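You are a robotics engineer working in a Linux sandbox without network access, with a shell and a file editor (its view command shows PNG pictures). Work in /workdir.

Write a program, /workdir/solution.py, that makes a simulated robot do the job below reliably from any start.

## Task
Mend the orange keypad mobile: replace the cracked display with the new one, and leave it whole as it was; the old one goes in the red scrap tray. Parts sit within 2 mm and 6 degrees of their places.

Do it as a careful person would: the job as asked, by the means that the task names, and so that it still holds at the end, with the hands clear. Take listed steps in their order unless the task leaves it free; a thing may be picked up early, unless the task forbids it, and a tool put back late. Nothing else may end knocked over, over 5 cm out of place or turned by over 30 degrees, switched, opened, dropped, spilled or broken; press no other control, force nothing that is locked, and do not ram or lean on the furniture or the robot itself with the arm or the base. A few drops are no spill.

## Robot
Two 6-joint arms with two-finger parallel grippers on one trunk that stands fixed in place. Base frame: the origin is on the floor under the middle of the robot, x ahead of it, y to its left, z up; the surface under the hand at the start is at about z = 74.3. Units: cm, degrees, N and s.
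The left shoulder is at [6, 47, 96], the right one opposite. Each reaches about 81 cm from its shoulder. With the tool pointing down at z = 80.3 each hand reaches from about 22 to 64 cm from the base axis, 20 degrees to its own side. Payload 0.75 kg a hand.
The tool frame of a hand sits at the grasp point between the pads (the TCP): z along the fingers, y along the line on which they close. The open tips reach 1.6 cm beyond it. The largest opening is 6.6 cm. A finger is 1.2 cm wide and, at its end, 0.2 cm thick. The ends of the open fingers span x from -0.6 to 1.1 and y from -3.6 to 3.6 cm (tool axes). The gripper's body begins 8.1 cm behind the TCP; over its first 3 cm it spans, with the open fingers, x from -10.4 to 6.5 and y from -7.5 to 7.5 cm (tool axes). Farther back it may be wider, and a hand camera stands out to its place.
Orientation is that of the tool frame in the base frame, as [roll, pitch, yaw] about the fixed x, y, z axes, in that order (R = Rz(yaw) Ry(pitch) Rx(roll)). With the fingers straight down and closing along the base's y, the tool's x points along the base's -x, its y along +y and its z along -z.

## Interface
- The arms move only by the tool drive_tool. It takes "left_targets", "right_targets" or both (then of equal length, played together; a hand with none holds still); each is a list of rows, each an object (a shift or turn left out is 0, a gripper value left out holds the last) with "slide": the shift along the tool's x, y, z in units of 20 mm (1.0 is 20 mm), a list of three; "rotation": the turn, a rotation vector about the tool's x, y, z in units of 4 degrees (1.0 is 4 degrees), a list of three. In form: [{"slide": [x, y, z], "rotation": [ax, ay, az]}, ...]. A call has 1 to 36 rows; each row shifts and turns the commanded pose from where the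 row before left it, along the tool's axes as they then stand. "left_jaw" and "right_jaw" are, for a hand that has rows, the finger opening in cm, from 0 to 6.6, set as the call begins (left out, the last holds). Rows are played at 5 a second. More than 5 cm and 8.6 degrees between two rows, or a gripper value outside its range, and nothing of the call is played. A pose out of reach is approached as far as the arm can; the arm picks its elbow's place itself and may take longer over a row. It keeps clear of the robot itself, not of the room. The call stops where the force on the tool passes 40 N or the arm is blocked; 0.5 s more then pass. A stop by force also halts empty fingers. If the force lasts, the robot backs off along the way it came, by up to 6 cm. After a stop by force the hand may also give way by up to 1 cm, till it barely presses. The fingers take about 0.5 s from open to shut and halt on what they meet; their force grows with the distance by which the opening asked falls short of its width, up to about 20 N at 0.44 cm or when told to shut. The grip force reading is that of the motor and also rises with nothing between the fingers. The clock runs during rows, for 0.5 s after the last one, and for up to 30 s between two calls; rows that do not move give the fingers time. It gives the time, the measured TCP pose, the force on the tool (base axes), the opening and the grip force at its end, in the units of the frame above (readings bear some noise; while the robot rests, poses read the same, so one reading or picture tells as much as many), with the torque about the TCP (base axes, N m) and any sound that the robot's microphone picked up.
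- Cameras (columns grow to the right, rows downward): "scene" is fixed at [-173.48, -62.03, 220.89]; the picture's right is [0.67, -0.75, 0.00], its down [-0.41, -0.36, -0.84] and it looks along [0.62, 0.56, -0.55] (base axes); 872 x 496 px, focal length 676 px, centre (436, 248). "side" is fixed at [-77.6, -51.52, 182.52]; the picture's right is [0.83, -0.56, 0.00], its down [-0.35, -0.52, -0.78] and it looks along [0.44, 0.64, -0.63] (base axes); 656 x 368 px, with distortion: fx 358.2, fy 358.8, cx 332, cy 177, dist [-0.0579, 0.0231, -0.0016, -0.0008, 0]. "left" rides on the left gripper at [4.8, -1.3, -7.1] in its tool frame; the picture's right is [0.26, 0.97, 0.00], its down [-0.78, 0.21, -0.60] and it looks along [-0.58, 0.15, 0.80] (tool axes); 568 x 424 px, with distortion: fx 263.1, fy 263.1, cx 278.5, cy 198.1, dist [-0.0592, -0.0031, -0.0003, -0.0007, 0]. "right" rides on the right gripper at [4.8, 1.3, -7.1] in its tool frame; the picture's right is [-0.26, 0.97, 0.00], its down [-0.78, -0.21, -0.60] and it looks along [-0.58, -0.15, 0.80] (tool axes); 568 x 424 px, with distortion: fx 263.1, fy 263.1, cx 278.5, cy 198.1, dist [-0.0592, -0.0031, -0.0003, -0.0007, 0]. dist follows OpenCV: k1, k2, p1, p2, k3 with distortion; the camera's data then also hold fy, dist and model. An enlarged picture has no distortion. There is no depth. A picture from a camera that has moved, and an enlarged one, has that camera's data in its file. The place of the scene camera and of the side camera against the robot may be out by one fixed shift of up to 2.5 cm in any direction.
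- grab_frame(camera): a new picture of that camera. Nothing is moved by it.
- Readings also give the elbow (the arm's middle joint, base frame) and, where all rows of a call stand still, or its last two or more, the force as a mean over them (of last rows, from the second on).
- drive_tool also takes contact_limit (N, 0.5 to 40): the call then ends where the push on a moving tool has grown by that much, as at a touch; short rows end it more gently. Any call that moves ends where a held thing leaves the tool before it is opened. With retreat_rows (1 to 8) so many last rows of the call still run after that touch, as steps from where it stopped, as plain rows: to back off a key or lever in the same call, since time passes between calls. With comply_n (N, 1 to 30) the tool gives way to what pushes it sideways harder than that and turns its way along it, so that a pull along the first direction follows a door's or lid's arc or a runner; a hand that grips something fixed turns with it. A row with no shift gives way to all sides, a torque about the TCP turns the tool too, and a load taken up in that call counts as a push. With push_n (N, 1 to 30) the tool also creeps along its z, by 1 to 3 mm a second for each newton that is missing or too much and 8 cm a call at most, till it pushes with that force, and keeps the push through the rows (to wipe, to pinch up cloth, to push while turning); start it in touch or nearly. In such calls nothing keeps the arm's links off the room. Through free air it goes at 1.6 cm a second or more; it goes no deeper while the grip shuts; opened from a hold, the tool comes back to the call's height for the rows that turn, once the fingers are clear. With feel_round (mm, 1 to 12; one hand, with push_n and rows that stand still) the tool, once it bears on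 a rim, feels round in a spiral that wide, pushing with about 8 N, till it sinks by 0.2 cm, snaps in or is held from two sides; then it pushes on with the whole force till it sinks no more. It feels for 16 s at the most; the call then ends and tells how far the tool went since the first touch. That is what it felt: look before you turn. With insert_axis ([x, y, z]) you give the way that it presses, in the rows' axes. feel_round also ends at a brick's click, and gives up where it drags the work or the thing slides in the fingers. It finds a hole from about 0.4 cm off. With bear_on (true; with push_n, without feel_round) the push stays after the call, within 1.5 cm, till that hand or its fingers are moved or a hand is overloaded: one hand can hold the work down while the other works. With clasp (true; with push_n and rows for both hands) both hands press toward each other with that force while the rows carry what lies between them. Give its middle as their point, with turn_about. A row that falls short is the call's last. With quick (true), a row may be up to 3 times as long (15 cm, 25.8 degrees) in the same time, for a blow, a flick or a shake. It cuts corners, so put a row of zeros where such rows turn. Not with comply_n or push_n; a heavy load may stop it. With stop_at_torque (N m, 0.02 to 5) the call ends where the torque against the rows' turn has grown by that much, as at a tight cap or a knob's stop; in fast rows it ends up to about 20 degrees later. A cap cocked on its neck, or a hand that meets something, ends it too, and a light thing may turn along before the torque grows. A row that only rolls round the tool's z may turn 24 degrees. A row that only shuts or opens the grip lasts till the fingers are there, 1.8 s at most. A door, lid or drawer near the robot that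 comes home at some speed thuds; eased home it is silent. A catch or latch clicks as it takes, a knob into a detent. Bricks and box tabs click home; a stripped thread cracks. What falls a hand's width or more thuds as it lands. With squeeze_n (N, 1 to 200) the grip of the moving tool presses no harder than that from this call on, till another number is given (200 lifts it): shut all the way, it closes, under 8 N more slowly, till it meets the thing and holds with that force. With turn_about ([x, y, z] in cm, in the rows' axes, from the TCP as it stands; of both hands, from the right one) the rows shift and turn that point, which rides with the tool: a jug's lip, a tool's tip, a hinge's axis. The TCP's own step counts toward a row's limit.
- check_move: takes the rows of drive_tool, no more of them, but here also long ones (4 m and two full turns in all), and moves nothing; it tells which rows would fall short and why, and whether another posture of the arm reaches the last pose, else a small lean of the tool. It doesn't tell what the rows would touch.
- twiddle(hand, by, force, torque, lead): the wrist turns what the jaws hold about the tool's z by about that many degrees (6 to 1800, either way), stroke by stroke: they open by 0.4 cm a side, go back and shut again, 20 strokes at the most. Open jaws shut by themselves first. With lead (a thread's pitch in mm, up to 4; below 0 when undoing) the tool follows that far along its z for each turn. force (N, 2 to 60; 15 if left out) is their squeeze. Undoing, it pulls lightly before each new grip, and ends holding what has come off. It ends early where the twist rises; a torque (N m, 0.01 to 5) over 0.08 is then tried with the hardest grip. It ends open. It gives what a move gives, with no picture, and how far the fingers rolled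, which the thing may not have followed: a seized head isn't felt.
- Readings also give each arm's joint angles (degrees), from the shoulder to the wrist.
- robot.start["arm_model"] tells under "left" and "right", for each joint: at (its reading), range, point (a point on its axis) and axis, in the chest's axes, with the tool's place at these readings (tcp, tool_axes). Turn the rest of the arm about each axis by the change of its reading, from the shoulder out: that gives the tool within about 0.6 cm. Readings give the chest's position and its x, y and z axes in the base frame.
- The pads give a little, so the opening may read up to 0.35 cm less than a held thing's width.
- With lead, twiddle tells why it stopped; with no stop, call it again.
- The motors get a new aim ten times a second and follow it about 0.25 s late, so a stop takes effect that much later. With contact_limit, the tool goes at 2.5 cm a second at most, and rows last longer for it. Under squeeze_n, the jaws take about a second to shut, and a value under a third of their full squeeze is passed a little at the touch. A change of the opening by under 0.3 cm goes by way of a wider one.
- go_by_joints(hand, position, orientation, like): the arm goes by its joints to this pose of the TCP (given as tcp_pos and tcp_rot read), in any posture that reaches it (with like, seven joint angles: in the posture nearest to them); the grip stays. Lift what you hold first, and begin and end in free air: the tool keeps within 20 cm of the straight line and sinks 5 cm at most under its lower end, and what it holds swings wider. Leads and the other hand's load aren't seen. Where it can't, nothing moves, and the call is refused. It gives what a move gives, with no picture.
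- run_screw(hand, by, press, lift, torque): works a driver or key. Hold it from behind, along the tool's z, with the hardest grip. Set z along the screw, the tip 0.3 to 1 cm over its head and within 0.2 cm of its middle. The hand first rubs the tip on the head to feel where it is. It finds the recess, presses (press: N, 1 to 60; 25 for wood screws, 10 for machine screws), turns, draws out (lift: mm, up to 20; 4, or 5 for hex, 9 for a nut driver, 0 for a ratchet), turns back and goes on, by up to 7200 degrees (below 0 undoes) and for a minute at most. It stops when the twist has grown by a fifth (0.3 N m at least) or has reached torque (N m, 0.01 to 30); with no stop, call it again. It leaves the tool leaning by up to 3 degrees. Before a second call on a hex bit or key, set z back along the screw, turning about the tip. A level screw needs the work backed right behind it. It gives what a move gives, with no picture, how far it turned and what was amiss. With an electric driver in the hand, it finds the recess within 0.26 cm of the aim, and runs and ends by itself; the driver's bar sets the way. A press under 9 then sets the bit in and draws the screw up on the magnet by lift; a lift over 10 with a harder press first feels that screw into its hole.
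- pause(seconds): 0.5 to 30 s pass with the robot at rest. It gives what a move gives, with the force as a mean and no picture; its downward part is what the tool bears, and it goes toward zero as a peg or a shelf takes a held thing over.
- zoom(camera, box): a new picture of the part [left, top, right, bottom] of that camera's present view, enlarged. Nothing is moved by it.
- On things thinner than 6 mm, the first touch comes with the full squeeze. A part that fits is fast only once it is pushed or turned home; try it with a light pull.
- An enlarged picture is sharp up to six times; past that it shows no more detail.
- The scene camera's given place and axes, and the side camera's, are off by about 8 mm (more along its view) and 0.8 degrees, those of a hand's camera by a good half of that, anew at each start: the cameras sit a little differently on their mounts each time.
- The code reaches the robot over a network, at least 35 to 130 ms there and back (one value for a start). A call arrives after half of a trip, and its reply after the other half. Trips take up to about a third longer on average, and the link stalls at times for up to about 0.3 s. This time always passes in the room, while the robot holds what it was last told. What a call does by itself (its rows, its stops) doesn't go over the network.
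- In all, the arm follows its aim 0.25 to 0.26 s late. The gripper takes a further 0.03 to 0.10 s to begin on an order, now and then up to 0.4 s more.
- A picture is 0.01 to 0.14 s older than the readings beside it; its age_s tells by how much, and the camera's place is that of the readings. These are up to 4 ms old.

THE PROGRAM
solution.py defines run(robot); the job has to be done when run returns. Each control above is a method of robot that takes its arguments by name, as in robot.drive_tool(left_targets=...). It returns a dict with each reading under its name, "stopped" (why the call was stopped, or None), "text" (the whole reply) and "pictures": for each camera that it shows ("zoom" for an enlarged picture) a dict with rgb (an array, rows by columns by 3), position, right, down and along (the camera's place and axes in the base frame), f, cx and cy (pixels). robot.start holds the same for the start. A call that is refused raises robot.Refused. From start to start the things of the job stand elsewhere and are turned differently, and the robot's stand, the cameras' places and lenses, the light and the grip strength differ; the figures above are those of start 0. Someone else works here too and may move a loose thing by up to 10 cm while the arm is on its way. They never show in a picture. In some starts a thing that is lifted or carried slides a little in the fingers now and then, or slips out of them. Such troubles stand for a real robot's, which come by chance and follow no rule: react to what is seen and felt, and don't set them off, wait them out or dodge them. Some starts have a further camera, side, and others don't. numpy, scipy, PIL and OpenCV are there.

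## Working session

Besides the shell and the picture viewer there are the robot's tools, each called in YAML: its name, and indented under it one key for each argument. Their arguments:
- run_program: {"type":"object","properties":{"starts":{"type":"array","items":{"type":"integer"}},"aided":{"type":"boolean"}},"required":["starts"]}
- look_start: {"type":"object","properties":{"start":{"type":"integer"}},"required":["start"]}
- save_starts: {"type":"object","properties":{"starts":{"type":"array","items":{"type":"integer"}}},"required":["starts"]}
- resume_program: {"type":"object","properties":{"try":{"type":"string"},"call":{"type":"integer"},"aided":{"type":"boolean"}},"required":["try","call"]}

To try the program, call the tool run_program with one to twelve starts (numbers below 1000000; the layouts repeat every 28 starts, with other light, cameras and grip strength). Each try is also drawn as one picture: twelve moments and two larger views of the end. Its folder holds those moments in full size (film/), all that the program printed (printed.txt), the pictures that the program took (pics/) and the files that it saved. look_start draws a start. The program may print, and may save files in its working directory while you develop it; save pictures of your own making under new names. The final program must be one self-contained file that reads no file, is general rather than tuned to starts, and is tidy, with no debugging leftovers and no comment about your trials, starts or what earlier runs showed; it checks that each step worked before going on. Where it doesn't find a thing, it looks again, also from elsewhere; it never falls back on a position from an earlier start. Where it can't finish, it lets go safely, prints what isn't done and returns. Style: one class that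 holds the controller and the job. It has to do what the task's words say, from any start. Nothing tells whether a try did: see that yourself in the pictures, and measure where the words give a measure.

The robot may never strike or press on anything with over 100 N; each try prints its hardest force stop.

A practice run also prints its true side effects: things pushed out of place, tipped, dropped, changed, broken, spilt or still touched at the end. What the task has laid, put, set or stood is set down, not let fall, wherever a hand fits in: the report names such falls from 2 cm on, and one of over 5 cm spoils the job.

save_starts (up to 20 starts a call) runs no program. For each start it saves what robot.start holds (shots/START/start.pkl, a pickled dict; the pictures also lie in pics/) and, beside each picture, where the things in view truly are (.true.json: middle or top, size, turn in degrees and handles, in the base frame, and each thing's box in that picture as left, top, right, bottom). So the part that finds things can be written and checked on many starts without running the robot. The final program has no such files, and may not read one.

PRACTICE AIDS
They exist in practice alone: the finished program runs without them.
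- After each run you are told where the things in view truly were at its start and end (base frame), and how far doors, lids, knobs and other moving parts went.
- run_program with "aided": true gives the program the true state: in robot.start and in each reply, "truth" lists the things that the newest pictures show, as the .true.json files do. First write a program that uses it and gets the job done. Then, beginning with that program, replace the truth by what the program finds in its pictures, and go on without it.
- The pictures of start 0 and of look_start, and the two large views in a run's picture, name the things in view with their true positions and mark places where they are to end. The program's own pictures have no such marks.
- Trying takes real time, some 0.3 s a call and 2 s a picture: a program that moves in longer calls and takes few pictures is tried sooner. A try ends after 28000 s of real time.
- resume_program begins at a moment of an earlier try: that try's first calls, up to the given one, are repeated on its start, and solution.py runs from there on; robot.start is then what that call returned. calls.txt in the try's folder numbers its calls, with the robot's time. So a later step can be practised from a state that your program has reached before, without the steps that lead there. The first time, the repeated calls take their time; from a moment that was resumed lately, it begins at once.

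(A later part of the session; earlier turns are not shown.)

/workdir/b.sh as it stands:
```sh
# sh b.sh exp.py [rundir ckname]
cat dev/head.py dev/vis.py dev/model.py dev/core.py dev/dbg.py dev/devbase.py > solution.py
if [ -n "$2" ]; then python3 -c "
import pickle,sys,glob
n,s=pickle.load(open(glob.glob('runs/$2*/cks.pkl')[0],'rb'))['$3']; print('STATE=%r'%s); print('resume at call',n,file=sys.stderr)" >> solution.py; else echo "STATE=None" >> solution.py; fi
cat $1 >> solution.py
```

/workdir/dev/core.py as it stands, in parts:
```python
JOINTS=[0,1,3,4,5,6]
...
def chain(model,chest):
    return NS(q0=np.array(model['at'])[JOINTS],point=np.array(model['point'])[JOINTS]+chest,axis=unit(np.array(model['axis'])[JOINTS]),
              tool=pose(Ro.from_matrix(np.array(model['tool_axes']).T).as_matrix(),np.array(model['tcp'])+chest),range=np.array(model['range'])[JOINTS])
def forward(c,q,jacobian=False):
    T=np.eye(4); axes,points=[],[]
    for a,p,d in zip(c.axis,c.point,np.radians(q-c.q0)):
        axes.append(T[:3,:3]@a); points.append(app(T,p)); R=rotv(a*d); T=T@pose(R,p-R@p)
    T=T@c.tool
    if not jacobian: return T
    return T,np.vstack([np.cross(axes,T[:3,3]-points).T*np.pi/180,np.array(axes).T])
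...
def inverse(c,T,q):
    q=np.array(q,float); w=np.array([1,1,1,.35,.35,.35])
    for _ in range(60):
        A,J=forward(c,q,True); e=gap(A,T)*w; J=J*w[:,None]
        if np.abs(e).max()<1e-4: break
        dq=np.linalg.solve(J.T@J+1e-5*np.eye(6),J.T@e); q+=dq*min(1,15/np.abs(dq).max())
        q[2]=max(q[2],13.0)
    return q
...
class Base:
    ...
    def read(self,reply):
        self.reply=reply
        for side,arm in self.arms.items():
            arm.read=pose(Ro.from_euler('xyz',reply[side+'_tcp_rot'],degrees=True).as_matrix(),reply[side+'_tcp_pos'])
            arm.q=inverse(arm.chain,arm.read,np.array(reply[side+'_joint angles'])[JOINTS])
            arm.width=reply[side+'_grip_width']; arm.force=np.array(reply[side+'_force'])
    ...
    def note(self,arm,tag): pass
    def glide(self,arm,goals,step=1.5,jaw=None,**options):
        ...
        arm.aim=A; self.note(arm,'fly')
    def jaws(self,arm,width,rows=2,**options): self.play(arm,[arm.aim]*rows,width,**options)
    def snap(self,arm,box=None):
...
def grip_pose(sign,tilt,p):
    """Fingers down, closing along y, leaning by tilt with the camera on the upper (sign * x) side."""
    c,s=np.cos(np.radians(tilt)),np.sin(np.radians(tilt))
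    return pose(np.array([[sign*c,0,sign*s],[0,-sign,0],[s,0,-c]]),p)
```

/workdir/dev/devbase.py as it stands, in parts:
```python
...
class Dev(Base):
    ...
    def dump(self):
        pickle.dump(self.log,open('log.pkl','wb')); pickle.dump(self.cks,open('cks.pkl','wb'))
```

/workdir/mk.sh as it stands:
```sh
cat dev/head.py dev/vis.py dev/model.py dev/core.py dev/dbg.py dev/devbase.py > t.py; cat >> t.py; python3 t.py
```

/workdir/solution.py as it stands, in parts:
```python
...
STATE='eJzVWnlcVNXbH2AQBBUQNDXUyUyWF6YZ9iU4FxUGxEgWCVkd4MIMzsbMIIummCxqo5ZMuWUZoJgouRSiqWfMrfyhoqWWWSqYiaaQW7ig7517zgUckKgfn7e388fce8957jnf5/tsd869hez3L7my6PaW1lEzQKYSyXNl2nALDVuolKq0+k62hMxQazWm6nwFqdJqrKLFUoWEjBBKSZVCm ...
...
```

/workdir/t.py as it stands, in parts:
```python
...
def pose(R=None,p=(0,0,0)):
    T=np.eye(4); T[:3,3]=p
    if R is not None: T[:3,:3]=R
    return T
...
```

```bash
cd /workdir; sh mk.sh <<'E'
st=pickle.load(open('shots/0/start.pkl','rb')); c=chain(st['arm_model']['left'],np.array([0,0,96.]))
log=[l for l in pickle.load(open('runs/013_start0/log.pkl','rb')) if l['tag']=='play']
Q=np.array([l['q'] for l in log]); QC=np.array([l['qc'] for l in log]); E=QC-Q
tau=[]
for l in log:
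    T,J=forward(c,l['q'],True); r=l['r']
    tau.append(J[:3].T@np.array(r['left_force'])*180/np.pi/100+J[3:].T@np.array(r['left_moment']))
tau=np.array(tau)
for j in range(6):
    A=np.c_[E[:,j],np.ones(len(E))]; x=np.linalg.lstsq(A,tau[:,j],rcond=None)[0]; print(j,x,'res',np.std(tau[:,j]-A@x),'sd',tau[:,j].std())
for i in range(1,40): print(E[i].round(2),tau[i].round(2),(Q[i]-Q[i-1]).round(2))
print(log[3]['r']['text'])
E
```

```text
0 [-0.254 -0.048] res 0.29636644862689887 sd 0.2966707513544162
1 [-0.756 -0.967] res 0.5637856019195016 sd 0.6890454764043805
2 [ 0.292 -0.35 ] res 0.881744473743493 sd 0.8882427255130567
3 [-0.092  0.01 ] res 0.09227387620017448 sd 0.09433694169408222
4 [-0.803 -0.216] res 0.553287064522689 sd 0.6111344671708729
5 [-0.008 -0.002] res 0.02552258271605959 sd 0.025585397630737253
[ 0.01 -1.37 -0.64 -0.03 -0.15  0.16] [-0.65  0.22 -0.45 -0.12 -0.48  0.02] [-0.01  0.07  0.19 -0.34 -0.33  0.38]
[-0.01 -1.38 -0.56  0.27 -0.31  0.05] [ 0.23  1.06  1.   -0.11  0.41 -0.04] [ 0.02  0.01 -0.08  0.27  0.06  0.11]
[-0.01 -1.39 -0.56 -0.16  0.26  0.18] [ 0.07 -0.67 -1.62  0.12 -1.15  0.  ] [ 0.    0.02  0.   -0.14 -0.64 -0.52]
[ 0.02 -1.36 -0.64  0.03 -0.03  0.51] [ 0.11  0.91  1.3  -0.16  0.72 -0.04] [-0.03 -0.04  0.08  0.29  0.74  0.03]
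[ 0.03 -1.33 -0.6  -0.38 -0.22  0.68] [ 0.04  0.61  0.08 -0.01 -0.15  0.  ] [-0.01 -0.03 -0.04  0.02 -0.37  0.09]
[ 0.01 -1.26 -0.74  0.07  0.38  0.2 ] [-0.27  0.61  0.35 -0.06 -0.04  0.02] [ 0.02 -0.08  0.14 -0.55 -0.03  0.64]
[ 0.04 -1.36 -0.49  0.1   0.21 -0.01] [ 0.12  0.18 -0.16 -0.01 -0.23 -0.01] [-0.04  0.1  -0.25  0.53  0.26 -0.63]
[-0.04 -0.41 -0.4   0.04 -0.24 -0.09] [ 0.13  0.45  1.39 -0.03  1.04  0.03] [ 0.04  0.46 -0.05 -0.04  0.14  0.09]
[-0.17 -0.15 -0.46  0.21  0.26  0.08] [ 0.04 -0.61 -0.33 -0.02  0.07 -0.03] [-1.97 -5.07  9.01  0.54 -3.88 -3.23]
[-0.   -1.34 -0.44 -0.41  0.03  0.2 ] [-0.15 -0.14 -1.14  0.13 -0.86  0.05] [ 0.    0.04 -0.01 -0.41  0.15  0.49]
[-0.02 -1.32 -0.46 -0.28 -0.47  0.13] [ 0.15  0.43  0.33 -0.01  0.09 -0.03] [ 0.01 -0.02  0.02 -0.31 -0.01  0.07]
[ 0.02 -1.33 -0.43  0.26 -0.05  0.1 ] [-0.17  0.22 -0.68 -0.1  -0.56 -0.03] [-0.03  0.01 -0.03  0.07 -0.55  0.04]
[ 0.02 -1.35 -0.33 -0.08 -0.01  0.22] [-0.13  0.31  0.18 -0.   -0.06  0.03] [-0.    0.02 -0.1   0.46  0.62 -0.12]
[-0.01 -1.3  -0.55 -0.3   0.21  0.07] [-1.1  -0.36 -1.34 -0.13 -0.93  0.04] [ 0.03 -0.05  0.22 -0.31 -0.21  0.15]
[-0.01 -1.39 -0.26 -0.09 -0.64  0.07] [ 0.15  0.8   1.47 -0.04  0.87 -0.01] [ 0.    0.09 -0.29 -0.31  0.19 -0.01]
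[ 0.01 -1.26 -0.48 -0.11  0.39  0.26] [ 0.01 -0.16 -0.8   0.01 -0.65 -0.04] [-0.02 -0.13  0.22  0.5  -0.18 -0.19]
[-0.01 -0.   -0.74 -0.01  0.1   0.05] [-0.24 -0.53 -0.28 -0.06 -0.01  0.  ] [ 0.01  0.05  0.29  0.01 -0.2  -0.05]
[ 0.13  0.26 -1.29 -0.12  0.66  0.3 ] [-0.27 -1.31 -0.76 -0.03 -0.03  0.01] [-1.78 -2.97  5.38  1.2  -2.15 -2.78]
[-0.01 -1.34 -0.96  0.27  0.14 -0.11] [-0.33 -0.5  -1.72 -0.04 -1.09 -0.03] [ 0.01  0.04  0.51  0.19 -0.93 -0.29]
[-0.01 -1.32 -1.    0.1   0.19  0.09] [ 0.03 -0.61 -1.82  0.12 -1.09  0.  ] [ 0.   -0.02  0.04  0.3  -0.37 -0.36]
[-0.   -1.31 -1.01 -0.26  0.19  0.38] [ 0.06  0.75 -0.3   0.1  -0.52  0.02] [-0.01 -0.01  0.01 -0.15  0.   -0.02]
[ 0.01  0.01 -0.65  0.04  0.06  0.13] [-0.12 -0.76 -0.52 -0.02 -0.06 -0.02] [-0.01  0.04  0.2  -0.04 -0.16 -0.13]
[ 0.2  -0.04 -0.62 -0.04  0.16  0.25] [ 0.15 -1.29 -0.76  0.05 -0.   -0.01] [-0.21 -0.01 -0.93 -0.31  1.78  0.62]
[ 0.02 -1.37 -0.35  0.37 -0.07 -0.02] [ 0.7  -0.92 -1.71  0.32 -0.89 -0.02] [-0.02  0.07 -0.1   0.22 -0.4  -0.33]
[ 0.02 -1.35 -0.52 -0.07  0.67  0.33] [-0.49 -0.33 -1.43 -0.03 -1.08  0.02] [ 0.   -0.02  0.17  0.61 -0.12 -0.35]
[ 0.05 -1.34 -0.53 -0.28  0.33  0.53] [-0.2  -0.   -0.96  0.06 -0.82  0.03] [-0.03 -0.01  0.01 -0.37  0.61  0.07]
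[ 0.06 -1.35 -0.49  0.28 -0.03  0.24] [-0.45 -0.04 -0.46 -0.12 -0.29  0.  ] [-0.01  0.01 -0.04  0.03 -0.65  0.56]
[ 0.02 -1.28 -0.58  0.43  0.28 -0.25] [ 0.15  0.08 -0.23  0.04 -0.25  0.02] [ 0.04 -0.07  0.08 -0.09  0.24 -0.21]
[ 0.01 -0.49 -0.42 -0.04 -0.1   0.12] [ 0.16  0.01  0.88  0.    0.75 -0.02] [-0.01  0.54 -0.03  0.04  0.   -0.12]
[-0.07 -0.1  -0.57  0.4   0.12 -0.36] [-0.19 -1.34 -0.98 -0.   -0.25  0.01] [  5.17   9.86 -20.    -2.9    8.67   8.45]
[-0.03 -1.28 -0.62 -0.   -0.07 -0.02] [-0.27 -0.05 -0.43 -0.06 -0.36  0.01] [ 0.03 -0.02  0.17 -0.35 -0.37 -0.34]
[-0.   -1.24 -0.73  0.17  0.47  0.14] [-0.19 -0.69 -1.49 -0.04 -1.14 -0.05] [-0.02 -0.04  0.12  0.26 -0.27  0.25]
[-0.01 -1.23 -0.78  0.17  0.71  0.14] [-0.07 -0.57 -1.35  0.04 -1.05 -0.01] [ 0.01 -0.01  0.04  0.   -0.03  0.  ]
[-0.   -1.24 -1.29  0.12  0.8   0.05] [-0.12 -0.15 -0.86  0.06 -0.82  0.02] [-0.    0.01  0.51  0.05  0.09  0.09]
[-0.02 -1.23 -1.27  0.06 -0.13 -0.04] [ 0.03  0.67  0.83 -0.1   0.56 -0.  ] [ 0.02 -0.01 -0.02  0.06 -0.81 -0.49]
[-0.04 -1.27 -1.16 -0.26  0.55  0.28] [-0.24  0.72 -0.17 -0.05 -0.57  0.02] [ 0.02  0.04 -0.11 -0.07 -0.16  0.06]
[-0.03 -1.23 -1.2  -0.32  0.76  0.45] [ 0.17  0.5  -0.45  0.07 -0.72 -0.01] [-0.01 -0.05  0.03 -0.02  0.29  0.  ]
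[ 0.05  0.13 -1.1  -0.1   0.25  0.09] [ 0.02 -1.13 -0.97  0.06 -0.34 -0.01] [-0.05 -0.08  0.65  0.1  -0.35 -0.09]
[ 0.14 -0.13 -0.55  0.15 -0.11 -0.22] [ 0.14 -1.31 -1.02  0.06 -0.33 -0.01] [ 0.36  1.9  -4.77 -0.02  3.33  1.3 ]
time: 54.2
left_tcp_pos: [45.2, 2.65, 82.51]
left_tcp_rot: [-179.3, -14.0, -91.6]
left_force: [4.0, -4.7, -0.2]
left_moment: [0.04, 0.02, 0.0]
left_grip_width: 6.61
left_grip_force: 0.1
left_joint angles: [45.3, 50.2, 0.0, 56.7, 10.8, 63.1, 129.6]
left_elbow: [24.95, 28.37, 110.58]
right_tcp_pos: [34.99, -29.95, 98.0]
right_tcp_rot: [-179.8, -0.1, 0.0]
right_force: [0.6, 0.4, -0.3]
right_moment: [-0.02, -0.01, -0.01]
right_grip_width: 6.6
right_grip_force: 0.0
right_joint angles: [30.4, -2.4, 0.0, 108.3, 0.1, 73.8, -149.7]
right_elbow: [10.06, -44.62, 126.12]
left joints allow a turn about the tool's z of: [300.0, -40.0]
chest position: [0.01, -0.01, 95.99]
chest axes: [[1.0, 0.0, 0.0], [0.0, 1.0, 0.0], [0.0, 0.0, 1.0]]
```

```bash
cd /workdir; for i in 3 4 5; do echo "--- e$i"; cat dev/e$i.py; done; ls runs/008_start0 runs/009_start0 runs/010_start0; for r in 008 009 010; do tail -18 runs/${r}_start0/solution.py | head -3; done
```

```text
--- e3
def run(robot):
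    L=Arm2(robot,'left'); R=Arm2(robot,'right'); rng=np.random.default_rng(0)
    try:
        R.go([35,-30,100],Rm())
        L.go([45,4,90],Rm(-15,90))
        L.to([45,4,87],n=2)
        q=L.qc.copy()
        def cmd(q,tag):
            p,Rr=L.C.fk(q); L.to(p,Rr,tag=tag)
        for j,st,n in ((2,.2,10),(1,.25,12),(4,.15,8),(0,.1,8),(3,.2,8)):
            for sg in [-1]*n+[1]*n+[-1]*(n//2):
                q[j]+=sg*st; cmd(q,f'j{j}')
        for j,st in ((2,1.5),(1,2.5),(4,1.2)):
            for sg in (1,-1,1,-1):
                q[j]+=sg*st; cmd(q,f'b{j}'); cmd(q,f'w{j}')
    finally: dump()
--- e4
def run(robot):
    L=Arm2(robot,'left'); R=Arm2(robot,'right'); rng=np.random.default_rng(0)
    try:
        R.go([35,-30,100],Rm())
        L.go([45,4,90],Rm(-15,90))
        L.to([45,4,87],n=2)
        for k in range(12): L.by([0,0,0],tag='zero')
        for k in range(12): L.by([0,0,0.002*(-1)**k],tag='tiny')
        for k in range(12): L.by([0,0,0.1*(-1)**k],tag='small')
        for k in range(12): L.by([0,0,-2*(-1)**k],tag='big')
        for k in range(12): L.by([0,0,-2*(-1)**k],tag='big',n=4,still=2)
        for k in range(8): L.go([45,4,87],Rm(-15,90))
        for k in range(12): L.go([45,4,87-2*(k%2)],Rm(-15,90))
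        q=L.qc.copy()
        for j,st,n in ((2,.2,6),):
            for sg in [-1]*n+[1]*n+[-1]*n:
                q[j]+=sg*st; L.go(*L.C.fk(q))
    finally: dump()
--- e5
def run(robot):
    L=Arm2(robot,'left'); R=Arm2(robot,'right')
    try:
        L.go([36,14,86],Rm(-25,0)); R.go([40,-25,90],Rm(0,0))
        for w in (6.6,4.5,2.5,1.0):
            L.by([0,0,0],jaw=w,still=3); L.shot(); L.shot([150,60,420,260])
        L.by([0,0,0],jaw=0,still=3); L.shot([220,100,340,190])
        # each hand looks at the other's fingers
        L.go([38,4,92],Rm(0,0)); L.by([0,0,0],jaw=3,still=3)
        R.go([38,-5,95],Rm(50,90)); p=R.shot(); R.shot([130,0,430,224])
        L.go([38,4,92],Rm(0,90)); p=R.shot(); R.shot([130,0,430,224])
    finally: dump()
runs/008_start0:
calls.txt
film
film.png
log.pkl
pics
printed.txt
solution.py

runs/009_start0:
calls.txt
film
film.png
log.pkl
pics
printed.txt
solution.py

runs/010_start0:
calls.txt
film
film.png
log.pkl
pics
printed.txt
solution.py
        return p
def dump(): pickle.dump(LOG,open('log.pkl','wb'))
def run(robot):
def run(robot):
    L=Arm2(robot,'left'); R=Arm2(robot,'right'); rng=np.random.default_rng(0)
    try:
    def shot(s,box=None,tag='pic'):
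        r=s.robot.zoom(camera=s.h,box=box) if box else s.robot.grab_frame(camera=s.h)
        p=r['pictures']['zoom' if box else s.h]
```

```bash
cd /workdir; sh mk.sh <<'E'
st=pickle.load(open('shots/0/start.pkl','rb')); c=chain(st['arm_model']['left'],np.array([0,0,96.]))
log=pickle.load(open('runs/009_start0/log.pkl','rb')); print(log[5].keys())
q0=None
for l in log[2:75]:
    r=l.get('r',l)
    T=pose(Ro.from_euler('xyz',r['left_tcp_rot'],degrees=True).as_matrix(),r['left_tcp_pos'])
    q=inverse(c,T,np.array(r['left_joint angles'])[JOINTS]); _,J=forward(c,q,True)
    tau=J[:3].T@np.array(r['left_force'])*180/np.pi/100+J[3:].T@np.array(r['left_moment'])
    if q0 is None: q0=q
    print(l['tag'],(q-q0).round(2),(-tau).round(2))
E
```

```text
dict_keys(['tag', 'h', 'cp', 'cR', 'qc', 'qm', 'r'])
 [0. 0. 0. 0. 0. 0.] [-0.57  1.18  0.87 -0.21  0.15  0.01]
zero [ 0.01  0.06  0.03  0.01 -0.09 -0.01] [-0.01  1.12  0.79 -0.02  0.13  0.03]
zero [-0.    0.06  0.09  0.01 -0.14 -0.03] [-0.44  0.89  0.62 -0.17  0.08 -0.  ]
zero [ 0.01  0.17 -0.09 -0.01  0.07 -0.  ] [ 0.1   1.04  0.57  0.04 -0.03  0.02]
zero [-0.    0.13  0.02  0.   -0.   -0.03] [-0.07  0.48  0.21 -0.06 -0.08  0.01]
zero [-0.    0.15  0.04  0.   -0.05 -0.04] [0.18 0.81 0.51 0.02 0.04 0.02]
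zero [-0.01  0.14  0.09  0.01 -0.09 -0.05] [-0.14  0.9   0.48 -0.07 -0.02  0.01]
zero [-0.    0.14  0.14  0.01 -0.13 -0.06] [ 0.15  0.96  0.48  0.   -0.08 -0.01]
zero [-0.01  0.13  0.19  0.02 -0.17 -0.07] [-0.35  0.57  0.29 -0.09 -0.08  0.01]
zero [-0.03  0.19  0.13  0.09 -0.09 -0.12] [-0.    0.75  0.3  -0.06 -0.11 -0.02]
zero [-0.01  0.23  0.05  0.    0.01 -0.06] [-0.2   0.34  0.05  0.03 -0.16  0.06]
zero [-0.    0.29 -0.04 -0.    0.04 -0.04] [-0.02  0.27 -0.06  0.02 -0.24 -0.02]
zero [-0.    0.26  0.04  0.   -0.02 -0.06] [ 0.03  0.7   0.1   0.   -0.29  0.  ]
tiny [ 0.    0.26  0.09 -0.01 -0.08  0.04] [ 0.25  0.55  0.17  0.08 -0.14  0.01]
tiny [ 0.    0.27  0.1  -0.01 -0.1   0.04] [ 0.12  0.61  0.23  0.06 -0.09  0.03]
tiny [-0.02  0.19  0.27  0.   -0.19 -0.01] [-0.24  0.7   0.26 -0.1  -0.12  0.01]
tiny [-0.04  0.26  0.17  0.08 -0.07 -0.05] [ 0.44  0.56  0.14  0.15 -0.15  0.02]
tiny [-0.04  0.27  0.18  0.08 -0.09 -0.05] [-0.15  0.63  0.19 -0.06 -0.15  0.  ]
tiny [-0.04  0.28  0.19  0.08 -0.12 -0.06] [-0.36  0.35 -0.01 -0.12 -0.22 -0.04]
tiny [-0.04  0.25  0.27  0.08 -0.16 -0.07] [-0.39  0.22  0.03 -0.09 -0.1   0.01]
tiny [-0.02  0.23  0.29  0.08 -0.17 -0.05] [ 0.23  0.7   0.2   0.05 -0.14 -0.01]
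tiny [-0.02  0.23  0.3   0.08 -0.18 -0.05] [-0.19  0.49 -0.07 -0.02 -0.32  0.02]
tiny [-0.02  0.25  0.32  0.08 -0.21 -0.06] [-0.09  0.05 -0.15 -0.   -0.18 -0.02]
tiny [-0.03  0.23  0.36  0.09 -0.24 -0.07] [ 0.2  -0.11 -0.47  0.11 -0.39 -0.02]
tiny [-0.    0.29  0.25 -0.   -0.13 -0.  ] [-0.05  0.18 -0.24 -0.01 -0.34 -0.01]
small [-0.03  0.29  0.3   0.   -0.17 -0.03] [-0.08  0.24 -0.09  0.   -0.23  0.  ]
small [-0.03  0.31  0.28  0.02 -0.15 -0.14] [0.38 0.82 0.59 0.13 0.09 0.03]
small [-0.04  0.31  0.32  0.03 -0.19 -0.16] [0.21 0.48 0.4  0.09 0.07 0.04]
small [-0.05  0.36  0.23  0.05 -0.27 -0.27] [ 0.1   1.24  0.9  -0.02  0.17 -0.  ]
small [-0.05  0.38  0.25  0.06 -0.3  -0.28] [-0.62  0.15 -0.28 -0.18 -0.35 -0.04]
small [-0.03  0.41  0.23  0.04 -0.34 -0.16] [-0.56 -0.15 -0.64 -0.1  -0.53  0.  ]
small [-0.04  0.4   0.27  0.04 -0.36 -0.17] [-0.15  0.08 -0.5   0.03 -0.42  0.02]
small [-0.04  0.4   0.28  0.04 -0.38 -0.18] [-0.21  0.16 -0.38 -0.06 -0.39 -0.01]
small [-0.04  0.41  0.29  0.04 -0.39 -0.18] [ 0.08  0.33 -0.18  0.05 -0.28  0.  ]
small [-0.05  0.4   0.33  0.05 -0.42 -0.19] [-0.13  0.34 -0.02 -0.03 -0.19 -0.02]
small [-0.05  0.4   0.33  0.05 -0.43 -0.2 ] [ 0.22  0.25 -0.16  0.11 -0.22 -0.  ]
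small [-0.06  0.45  0.25  0.12 -0.32 -0.23] [ 0.52  0.23 -0.03  0.17 -0.06 -0.  ]
big [-0.08  1.65  1.33  0.29 -2.9  -0.74] [-0.19  0.74  0.55 -0.11  0.09 -0.01]
big [-0.04  1.72  0.68  0.21 -0.66 -0.44] [-0.05 -1.63 -1.35  0.09 -0.41  0.  ]
big [-0.07  1.64  1.85  0.28 -3.   -0.72] [0.04 0.33 0.77 0.01 0.45 0.02]
big [-0.04  1.72  0.63  0.22 -0.75 -0.44] [-0.2  -1.4  -1.2   0.05 -0.39  0.03]
big [-0.06  1.65  1.61  0.28 -3.06 -0.67] [0.4  1.58 1.3  0.03 0.4  0.01]
big [-0.07  1.76  1.47  0.33 -1.11 -0.67] [-0.03 -1.34 -0.38  0.02  0.31  0.  ]
big [-0.07  1.68  2.25  0.31 -3.29 -0.8 ] [ 0.2   1.16  1.37 -0.02  0.62  0.  ]
big [-0.05  1.66  2.05  0.26 -1.4  -0.6 ] [-0.03 -1.16 -0.43  0.05  0.21 -0.01]
big [-0.05  1.55  2.77  0.34 -3.68 -0.88] [-0.4   0.72  1.09 -0.15  0.53  0.03]
big [-0.07  1.66  1.72  0.35 -1.1  -0.8 ] [ 0.41 -1.8  -0.91  0.2   0.09 -0.02]
big [-0.18  1.65  2.13  0.34 -3.09 -1.1 ] [-0.5   0.61  0.71 -0.22  0.26  0.  ]
big [-0.18  1.63  1.74  0.42 -1.01 -0.84] [-0.21 -1.47 -0.67 -0.04  0.14 -0.04]
big [-0.19  1.6   1.95  0.42 -3.22 -1.01] [-0.01  0.84  0.94 -0.02  0.38  0.02]
big [-0.15  1.57  1.27  0.29 -0.89 -0.46] [-0.01 -0.83 -0.4  -0.02  0.1  -0.01]
big [-0.16  1.57  2.    0.31 -3.21 -0.84] [ 0.26  1.09  1.14  0.    0.44 -0.  ]
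big [-0.17  1.63  0.6   0.27 -0.42 -0.47] [-0.56 -1.04 -0.94 -0.07 -0.29  0.01]
big [-0.14  1.57  1.91  0.29 -2.98 -0.79] [ 0.14  1.12  1.08 -0.02  0.39 -0.01]
big [-0.16  1.55  1.19  0.27 -0.95 -0.74] [-0.52 -1.32 -1.13 -0.06 -0.36 -0.01]
big [-0.16  1.48  1.87  0.32 -3.11 -0.9 ] [0.34 1.25 0.97 0.07 0.24 0.01]
big [-0.16  1.52  1.34  0.38 -0.97 -0.52] [ 0.14 -1.36 -0.76  0.1  -0.01  0.02]
big [-0.14  1.52  1.9   0.28 -3.08 -0.68] [-0.31  1.02  0.54 -0.1  -0.03  0.02]
big [-0.16  1.54  1.27  0.36 -0.78 -0.49] [ 0.63 -1.48 -0.93  0.32 -0.06  0.02]
big [-0.12  1.49  2.16  0.28 -3.17 -0.7 ] [ 0.16  0.43  0.73  0.03  0.37 -0.03]
big [-0.13  1.46  1.19  0.36 -0.77 -0.44] [-0.41 -1.82 -1.41 -0.03 -0.37  0.  ]
go [-0.12  1.43  0.98  0.28 -0.76 -0.36] [ 0.66 -1.04 -0.5   0.25  0.09  0.  ]
go [-0.12  1.44  0.9   0.28 -0.67 -0.44] [-0.2  -1.02 -0.43 -0.06  0.11 -0.02]
go [-0.12  1.46  0.82  0.28 -0.61 -0.43] [-0.32 -0.7  -0.56 -0.07 -0.13 -0.01]
go [-0.13  1.46  0.72  0.27 -0.51 -0.42] [ 0.45 -0.41 -0.05  0.15  0.2   0.02]
go [-0.16  1.39  0.82  0.36 -0.61 -0.49] [-0.31 -1.04 -0.46 -0.08  0.08  0.  ]
go [-0.13  1.35  0.86  0.29 -0.68 -0.44] [ 0.33 -0.76 -0.12  0.09  0.29 -0.04]
go [-0.13  1.34  0.84  0.28 -0.66 -0.43] [ 0.1  -0.93 -0.46  0.03  0.06 -0.01]
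go [-0.13  1.33  0.83  0.28 -0.63 -0.43] [ 0.32 -0.92 -0.43  0.11  0.09 -0.02]
go [-0.13  1.35  0.75  0.28 -0.57 -0.41] [ 0.1  -0.46 -0.13  0.02  0.13 -0.  ]
go [-0.11  1.31  1.86  0.31 -3.08 -0.81] [0.1  0.74 0.58 0.01 0.11 0.03]
go [-0.1   1.38  1.19  0.3  -0.9  -0.47] [ 0.09 -1.12 -1.1   0.11 -0.4   0.02]
go [-0.14  1.39  1.69  0.29 -3.02 -0.72] [-0.22  0.97  0.68 -0.07  0.1   0.03]
```

```bash
cd /workdir; sh mk.sh <<'E'
st=pickle.load(open('shots/0/start.pkl','rb')); c=chain(st['arm_model']['left'],np.array([0,0,96.]))
log=pickle.load(open('runs/009_start0/log.pkl','rb'))
q0=None
for i,l in enumerate(log[2:]):
    r=l.get('r',l)
    T=pose(Ro.from_euler('xyz',r['left_tcp_rot'],degrees=True).as_matrix(),r['left_tcp_pos'])
    q=inverse(c,T,np.array(r['left_joint angles'])[JOINTS]); _,J=forward(c,q,True)
    tau=J[:3].T@np.array(r['left_force'])*180/np.pi/100+J[3:].T@np.array(r['left_moment'])
    qc=inverse(c,pose(l['cR'],l['cp']),q)
    if q0 is None: q0=q
    if i>66: print(l['tag'],r['time'],(q-q0).round(2),(qc-q).round(2),(-tau[:3]).round(2))
E
```

```text
go 67.4 [-0.13  1.34  0.84  0.28 -0.66 -0.43] [-0.01 -1.68 -0.5   0.07 -0.04 -0.04] [ 0.1  -0.93 -0.46]
go 68.2 [-0.13  1.33  0.83  0.28 -0.63 -0.43] [-0.01 -1.67 -0.49  0.07 -0.07 -0.05] [ 0.32 -0.92 -0.43]
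go 69.0 [-0.13  1.35  0.75  0.28 -0.57 -0.41] [-0.01 -1.69 -0.41  0.08 -0.12 -0.06] [ 0.1  -0.46 -0.13]
go 69.8 [-0.11  1.31  1.86  0.31 -3.08 -0.81] [-0.03 -0.36  0.03  0.32 -0.38 -0.3 ] [0.1  0.74 0.58]
go 70.6 [-0.1   1.38  1.19  0.3  -0.9  -0.47] [-0.04 -1.72 -0.85  0.05  0.21  0.  ] [ 0.09 -1.12 -1.1 ]
go 71.4 [-0.14  1.39  1.69  0.29 -3.02 -0.72] [-0.   -0.45  0.19  0.34 -0.44 -0.4 ] [-0.22  0.97  0.68]
go 72.2 [-0.1   1.46  1.18  0.3  -0.83 -0.49] [-0.03 -1.8  -0.83  0.06  0.13  0.02] [ 0.05 -1.49 -1.  ]
go 73.0 [-0.13  1.35  1.95  0.31 -3.07 -0.86] [-0.01 -0.41 -0.07  0.32 -0.39 -0.26] [-0.16  0.84  0.86]
go 74.0 [-0.12  1.44  1.25  0.3  -0.87 -0.51] [-0.02 -1.78 -0.9   0.05  0.17  0.04] [ 0.01 -0.99 -0.79]
go 74.8 [-0.14  1.38  1.83  0.32 -3.12 -0.86] [ 0.   -0.44  0.05  0.31 -0.34 -0.26] [-0.2   1.08  0.88]
go 75.5 [-0.11  1.42  1.23  0.3  -0.84 -0.49] [-0.03 -1.76 -0.89  0.06  0.15  0.02] [-0.46 -1.15 -1.  ]
go 76.4 [-0.11  1.45  1.8   0.29 -3.04 -0.71] [-0.03 -0.5   0.08  0.34 -0.43 -0.4 ] [0.37 1.19 0.87]
go 77.2 [-0.1   1.5   1.11  0.29 -0.8  -0.48] [-0.03 -1.84 -0.77  0.06  0.1   0.01] [ 0.25 -1.23 -0.95]
go 78.0 [-0.13  1.43  1.74  0.3  -2.95 -0.83] [-0.01 -0.48  0.14  0.33 -0.52 -0.29] [0.11 1.67 1.14]
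go 78.8 [-0.13  1.53  1.74  0.31 -3.04 -0.85] [-0.01 -0.58 -0.06  0.32 -0.43 -0.27] [ 0.23  0.13 -0.48]
go 79.5 [-0.12  1.58  2.02  0.3  -3.72 -0.89] [-0.02 -0.63 -0.54  0.33  0.26 -0.23] [-0.07  0.79  1.15]
go 80.3 [-0.14  1.64  1.92  0.37 -3.6  -0.94] [ 0.   -0.7  -0.63  0.26  0.14 -0.18] [ 0.13  0.19 -0.31]
go 81.0 [-0.15  1.62  1.57  0.33 -3.23 -0.86] [ 0.01 -0.67 -0.49  0.3  -0.23 -0.25] [ 0.05 -0.74 -2.15]
go 81.8 [-0.15  1.64  1.5   0.33 -3.19 -0.85] [ 0.01 -0.69 -0.62  0.3  -0.27 -0.26] [-0.6  -0.67 -2.02]
go 82.6 [-0.1   1.63  1.    0.33 -3.1  -0.81] [-0.03 -0.68 -0.32  0.3  -0.36 -0.3 ] [ 0.02 -1.01 -2.12]
go 83.3 [-0.1   1.62  1.29  0.31 -3.73 -0.85] [-0.04 -0.67 -0.41  0.32  0.27 -0.26] [0.07 1.21 1.48]
go 84.1 [-0.12  1.56  1.8   0.35 -4.03 -0.98] [-0.01 -0.61 -0.72  0.28  0.57 -0.14] [0.34 0.87 1.32]
go 84.8 [-0.14  1.6   1.98  0.33 -3.99 -0.92] [-0.   -0.66 -0.7   0.3   0.53 -0.19] [0.17 0.96 1.46]
go 85.6 [-0.1   1.62  2.18  0.33 -4.06 -0.93] [-0.04 -0.67 -0.7   0.3   0.6  -0.19] [0.25 0.77 1.27]
go 86.4 [-0.11  1.63  2.34  0.3  -3.97 -0.86] [-0.03 -0.69 -0.66  0.33  0.5  -0.26] [0.97 0.48 0.86]
go 87.1 [-0.12  1.61  2.59  0.31 -4.04 -0.91] [-0.02 -0.66 -0.71  0.32  0.58 -0.2 ] [0.23 0.25 0.89]
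go 87.9 [-0.11  1.6   2.63  0.31 -4.07 -0.91] [-0.03 -0.65 -0.95  0.32  0.61 -0.2 ] [ 0.15 -0.63 -0.61]
go 88.6 [-0.09  1.64  2.45  0.27 -3.67 -0.84] [-0.05 -0.69 -0.97  0.36  0.2  -0.27] [-0.29 -1.07 -2.  ]
go 89.4 [-0.11  1.64  1.84  0.33 -3.25 -0.88] [-0.03 -0.7  -0.56  0.3  -0.21 -0.24] [ 0.11 -0.22 -1.02]
go 90.1 [-0.12  1.61  1.71  0.33 -3.24 -0.86] [-0.02 -0.67 -0.63  0.3  -0.22 -0.26] [-0.21 -0.73 -1.92]
go 90.9 [-0.12  1.67  1.56  0.35 -3.43 -0.85] [-0.02 -0.72 -0.68  0.28 -0.03 -0.27] [-0.01  0.16 -0.61]
go 91.7 [-0.08  1.65  1.58  0.27 -3.51 -0.78] [-0.06 -0.7  -0.89  0.36  0.04 -0.34] [-0.47 -0.97 -1.71]
```

```bash
cd /workdir; python3 - <<'E'
s=open('dev/core.py').read()
s=s.replace("""    def jaws(self""","""    def command(self,arm,q):
        A=forward(arm.chain,q)
        self.read(self.robot.go_by_joints(hand=arm.side,position=A[:3,3].tolist(),orientation=Ro.from_matrix(A[:3,:3]).as_euler('xyz',degrees=True).tolist(),like=np.insert(q,2,0).tolist()))
        arm.aim=A; self.note(arm,'command')
    def jaws(self""")
open('dev/core.py','w').write(s)
E
cat > dev/e9.py <<'E'
def run(robot):
    S=Dev(robot,STATE); L=S.arms['left']; R=S.arms['right']; rng=np.random.default_rng(0)
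    try:
        S.glide(L,[grip_pose(1,15,(0,0,7))])
        q=L.q+L.sag; q0=L.q.copy()
        def cmd(tag):
            S.command(L,q); print(tag,S.reply['time'],(L.q-q0).round(2),(q-L.q).round(2),L.force)
        cmd('first')
        for j,st,n in ((4,.15,6),(2,.25,7),(3,.2,5),(1,.4,6),(0,.1,5),(5,.2,4)):
            for sg in [-1]*n+[1]*(n+2)+[-1]*2:
                q[j]+=sg*st; cmd(f'j{j}')
    finally: S.dump()
E
sh b.sh dev/e9.py 012 end
```

```text
resume at call 47
```

resume_program:
  try: "012_start0"
  call: 47
  aided: true

```text
start 0: the program ran to its end; ended at 121 s after 92 calls; force stops 0; side effects: none; picture: runs/014_start0/film.png
truly, at the start (base frame, cm): new display middle [51.1, -11.9, 75.1], turned -89.0 degrees; front shell middle [45.0, 4.0, 76.9], turned -90.0 degrees; grey middle frame middle [45.0, 4.0, 77.3], turned -90.0 degrees; orange back cover middle [45.0, 4.0, 78.2], turned -90.0 degrees; red scrap tray top [38.8, -16.1, 74.7], turned 89.0 degrees; red scrap tray middle [38.8, -16.1, 75.5], turned 89.0 degrees; white spray pump middle [28.5, -34.3, 78.7], turned -90.0 degrees; yellow cloth middle [46.0, -37.5, 75.5]; phone repair leaflet middle [71.2, -4.8, 87.3], turned -91.0 degrees
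truly, at the end (base frame, cm): new display middle [51.1, -11.9, 75.1], turned -89.0 degrees; blue main board middle [44.8, 4.0, 77.7], turned -91.0 degrees; green phone battery middle [44.8, 6.9, 78.0], turned -91.0 degrees; black speaker box middle [44.7, 0.6, 78.1], turned -91.0 degrees; camera module middle [44.7, -1.2, 78.1], turned -90.0 degrees; front shell middle [45.0, 4.0, 76.9], turned -90.0 degrees; grey middle frame middle [44.8, 4.0, 77.7], turned -91.0 degrees; orange back cover middle [27.0, 4.1, 74.7], turned -90.0 degrees; red scrap tray top [38.8, -16.1, 74.7], turned 89.0 degrees; white spray pump middle [28.5, -34.3, 78.7], turned -90.0 degrees; red scrap tray middle [38.8, -16.1, 75.5], turned 89.0 degrees; yellow cloth middle [46.0, -37.5, 75.5]; phone repair leaflet middle [71.2, -4.8, 87.3], turned -91.0 degrees; white tray middle [67.8, -48.0, 75.5], turned -90.0 degrees
[-0.23 -1.14 -0.36  0.2  -0.15  0.03] [-3.1  2.8  0.1]
j0 103.8 [-0.05 -0.14 -0.14 -0.23  0.05  0.1 ] [-0.25 -1.16 -0.31  0.23 -0.15 -0.1 ] [-1.3  2.  -1.4]
j0 104.6 [-0.19 -0.14 -0.18 -0.22  0.09  0.07] [-0.21 -1.16 -0.27  0.22 -0.19 -0.07] [-2.1  1.6 -0.9]
j0 105.3 [-0.27 -0.18 -0.1  -0.22  0.05  0.08] [-0.23 -1.12 -0.35  0.22 -0.15 -0.08] [-1.9  1.4 -0.2]
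j0 106.1 [-0.28 -0.17 -0.14 -0.22  0.08  0.07] [-0.12 -1.13 -0.31  0.22 -0.18 -0.07] [-1.6  2.   0.2]
j0 106.8 [-0.28 -0.18 -0.14 -0.23  0.09  0.08] [-0.02 -1.12 -0.31  0.23 -0.19 -0.08] [-1.5  1.4  0.1]
j0 107.6 [-0.29 -0.22 -0.04 -0.15 -0.04  0.12] [ 0.09 -1.08 -0.41  0.15 -0.06 -0.12] [-1.7  1.4 -0.6]
j0 108.4 [-0.26 -0.18 -0.12 -0.1   0.05  0.23] [ 0.16 -1.12 -0.33  0.1  -0.15 -0.23] [-1.7  0.9 -0.7]
j0 109.2 [-0.24 -0.2  -0.1  -0.14  0.01  0.07] [ 0.24 -1.1  -0.35  0.14 -0.11 -0.07] [-3.2  2.  -0.4]
j0 109.9 [-0.09 -0.21 -0.15 -0.14  0.07  0.03] [ 0.19 -1.09 -0.3   0.14 -0.17 -0.03] [-2.2  1.5 -0.1]
j0 110.7 [ 0.04 -0.18 -0.15 -0.14  0.03  0.06] [ 0.16 -1.12 -0.3   0.14 -0.13 -0.06] [ 1.3 -1.4 -0.2]
j0 111.5 [ 0.05 -0.18 -0.15 -0.14  0.03  0.07] [ 0.05 -1.12 -0.3   0.14 -0.13 -0.07] [-1.6  1.9 -0.8]
j0 112.2 [ 0.05 -0.18 -0.15 -0.14  0.03  0.07] [-0.05 -1.12 -0.3   0.14 -0.13 -0.07] [ 0.3 -0.1  0.5]
j5 113.0 [ 0.04 -0.19 -0.12 -0.14  0.02  0.06] [-0.04 -1.11 -0.33  0.14 -0.12 -0.26] [ 0.5 -0.9 -0.7]
j5 113.7 [ 0.04 -0.19 -0.12 -0.14  0.02  0.06] [-0.04 -1.11 -0.33  0.14 -0.12 -0.46] [ 0.9 -2.1 -0.1]
j5 114.5 [ 0.06 -0.11 -0.3  -0.17  0.24 -0.29] [-0.06 -1.19 -0.15  0.17 -0.34 -0.31] [-2.2  3.3 -1.4]
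j5 115.2 [ 0.03 -0.16 -0.2  -0.08  0.14 -0.36] [-0.03 -1.14 -0.25  0.08 -0.24 -0.44] [-3.5  2.8 -0.7]
j5 116.0 [ 0.03 -0.14 -0.27 -0.08  0.18 -0.35] [-0.03 -1.16 -0.18  0.08 -0.28 -0.25] [-2.6  2.9 -0.1]
j5 116.8 [ 0.03 -0.14 -0.27 -0.08  0.18 -0.35] [-0.03 -1.16 -0.18  0.08 -0.28 -0.05] [-1.8  2.3 -0.3]
j5 117.5 [ 0.03 -0.14 -0.27 -0.08  0.18 -0.35] [-0.03 -1.16 -0.18  0.08 -0.28  0.15] [ 1.5 -1.5  0.1]
j5 118.3 [ 0.03 -0.15 -0.24 -0.08  0.18  0.04] [-0.03 -1.15 -0.21  0.08 -0.28 -0.04] [-0.8  1.  -0.3]
j5 119.1 [ 0.03 -0.14 -0.28 -0.08  0.21  0.04] [-0.03 -1.16 -0.17  0.08 -0.31  0.16] [0.5 0.4 0. ]
j5 119.8 [ 0.04 -0.17 -0.19 -0.13  0.1   0.36] [-0.04 -1.13 -0.26  0.13 -0.2   0.04] [ 2.4 -3.1  0.7]
j5 120.6 [ 0.05 -0.19 -0.16 -0.13  0.08  0.36] [-0.05 -1.11 -0.29  0.13 -0.18 -0.16] [ 2.4 -2.8 -0.7]
j5 121.4 [ 0.05 -0.19 -0.16 -0.13  0.08  0.36] [-0.05 -1.11 -0.29  0.13 -0.18 -0.36] [-2.2  1.5 -0.3]
```

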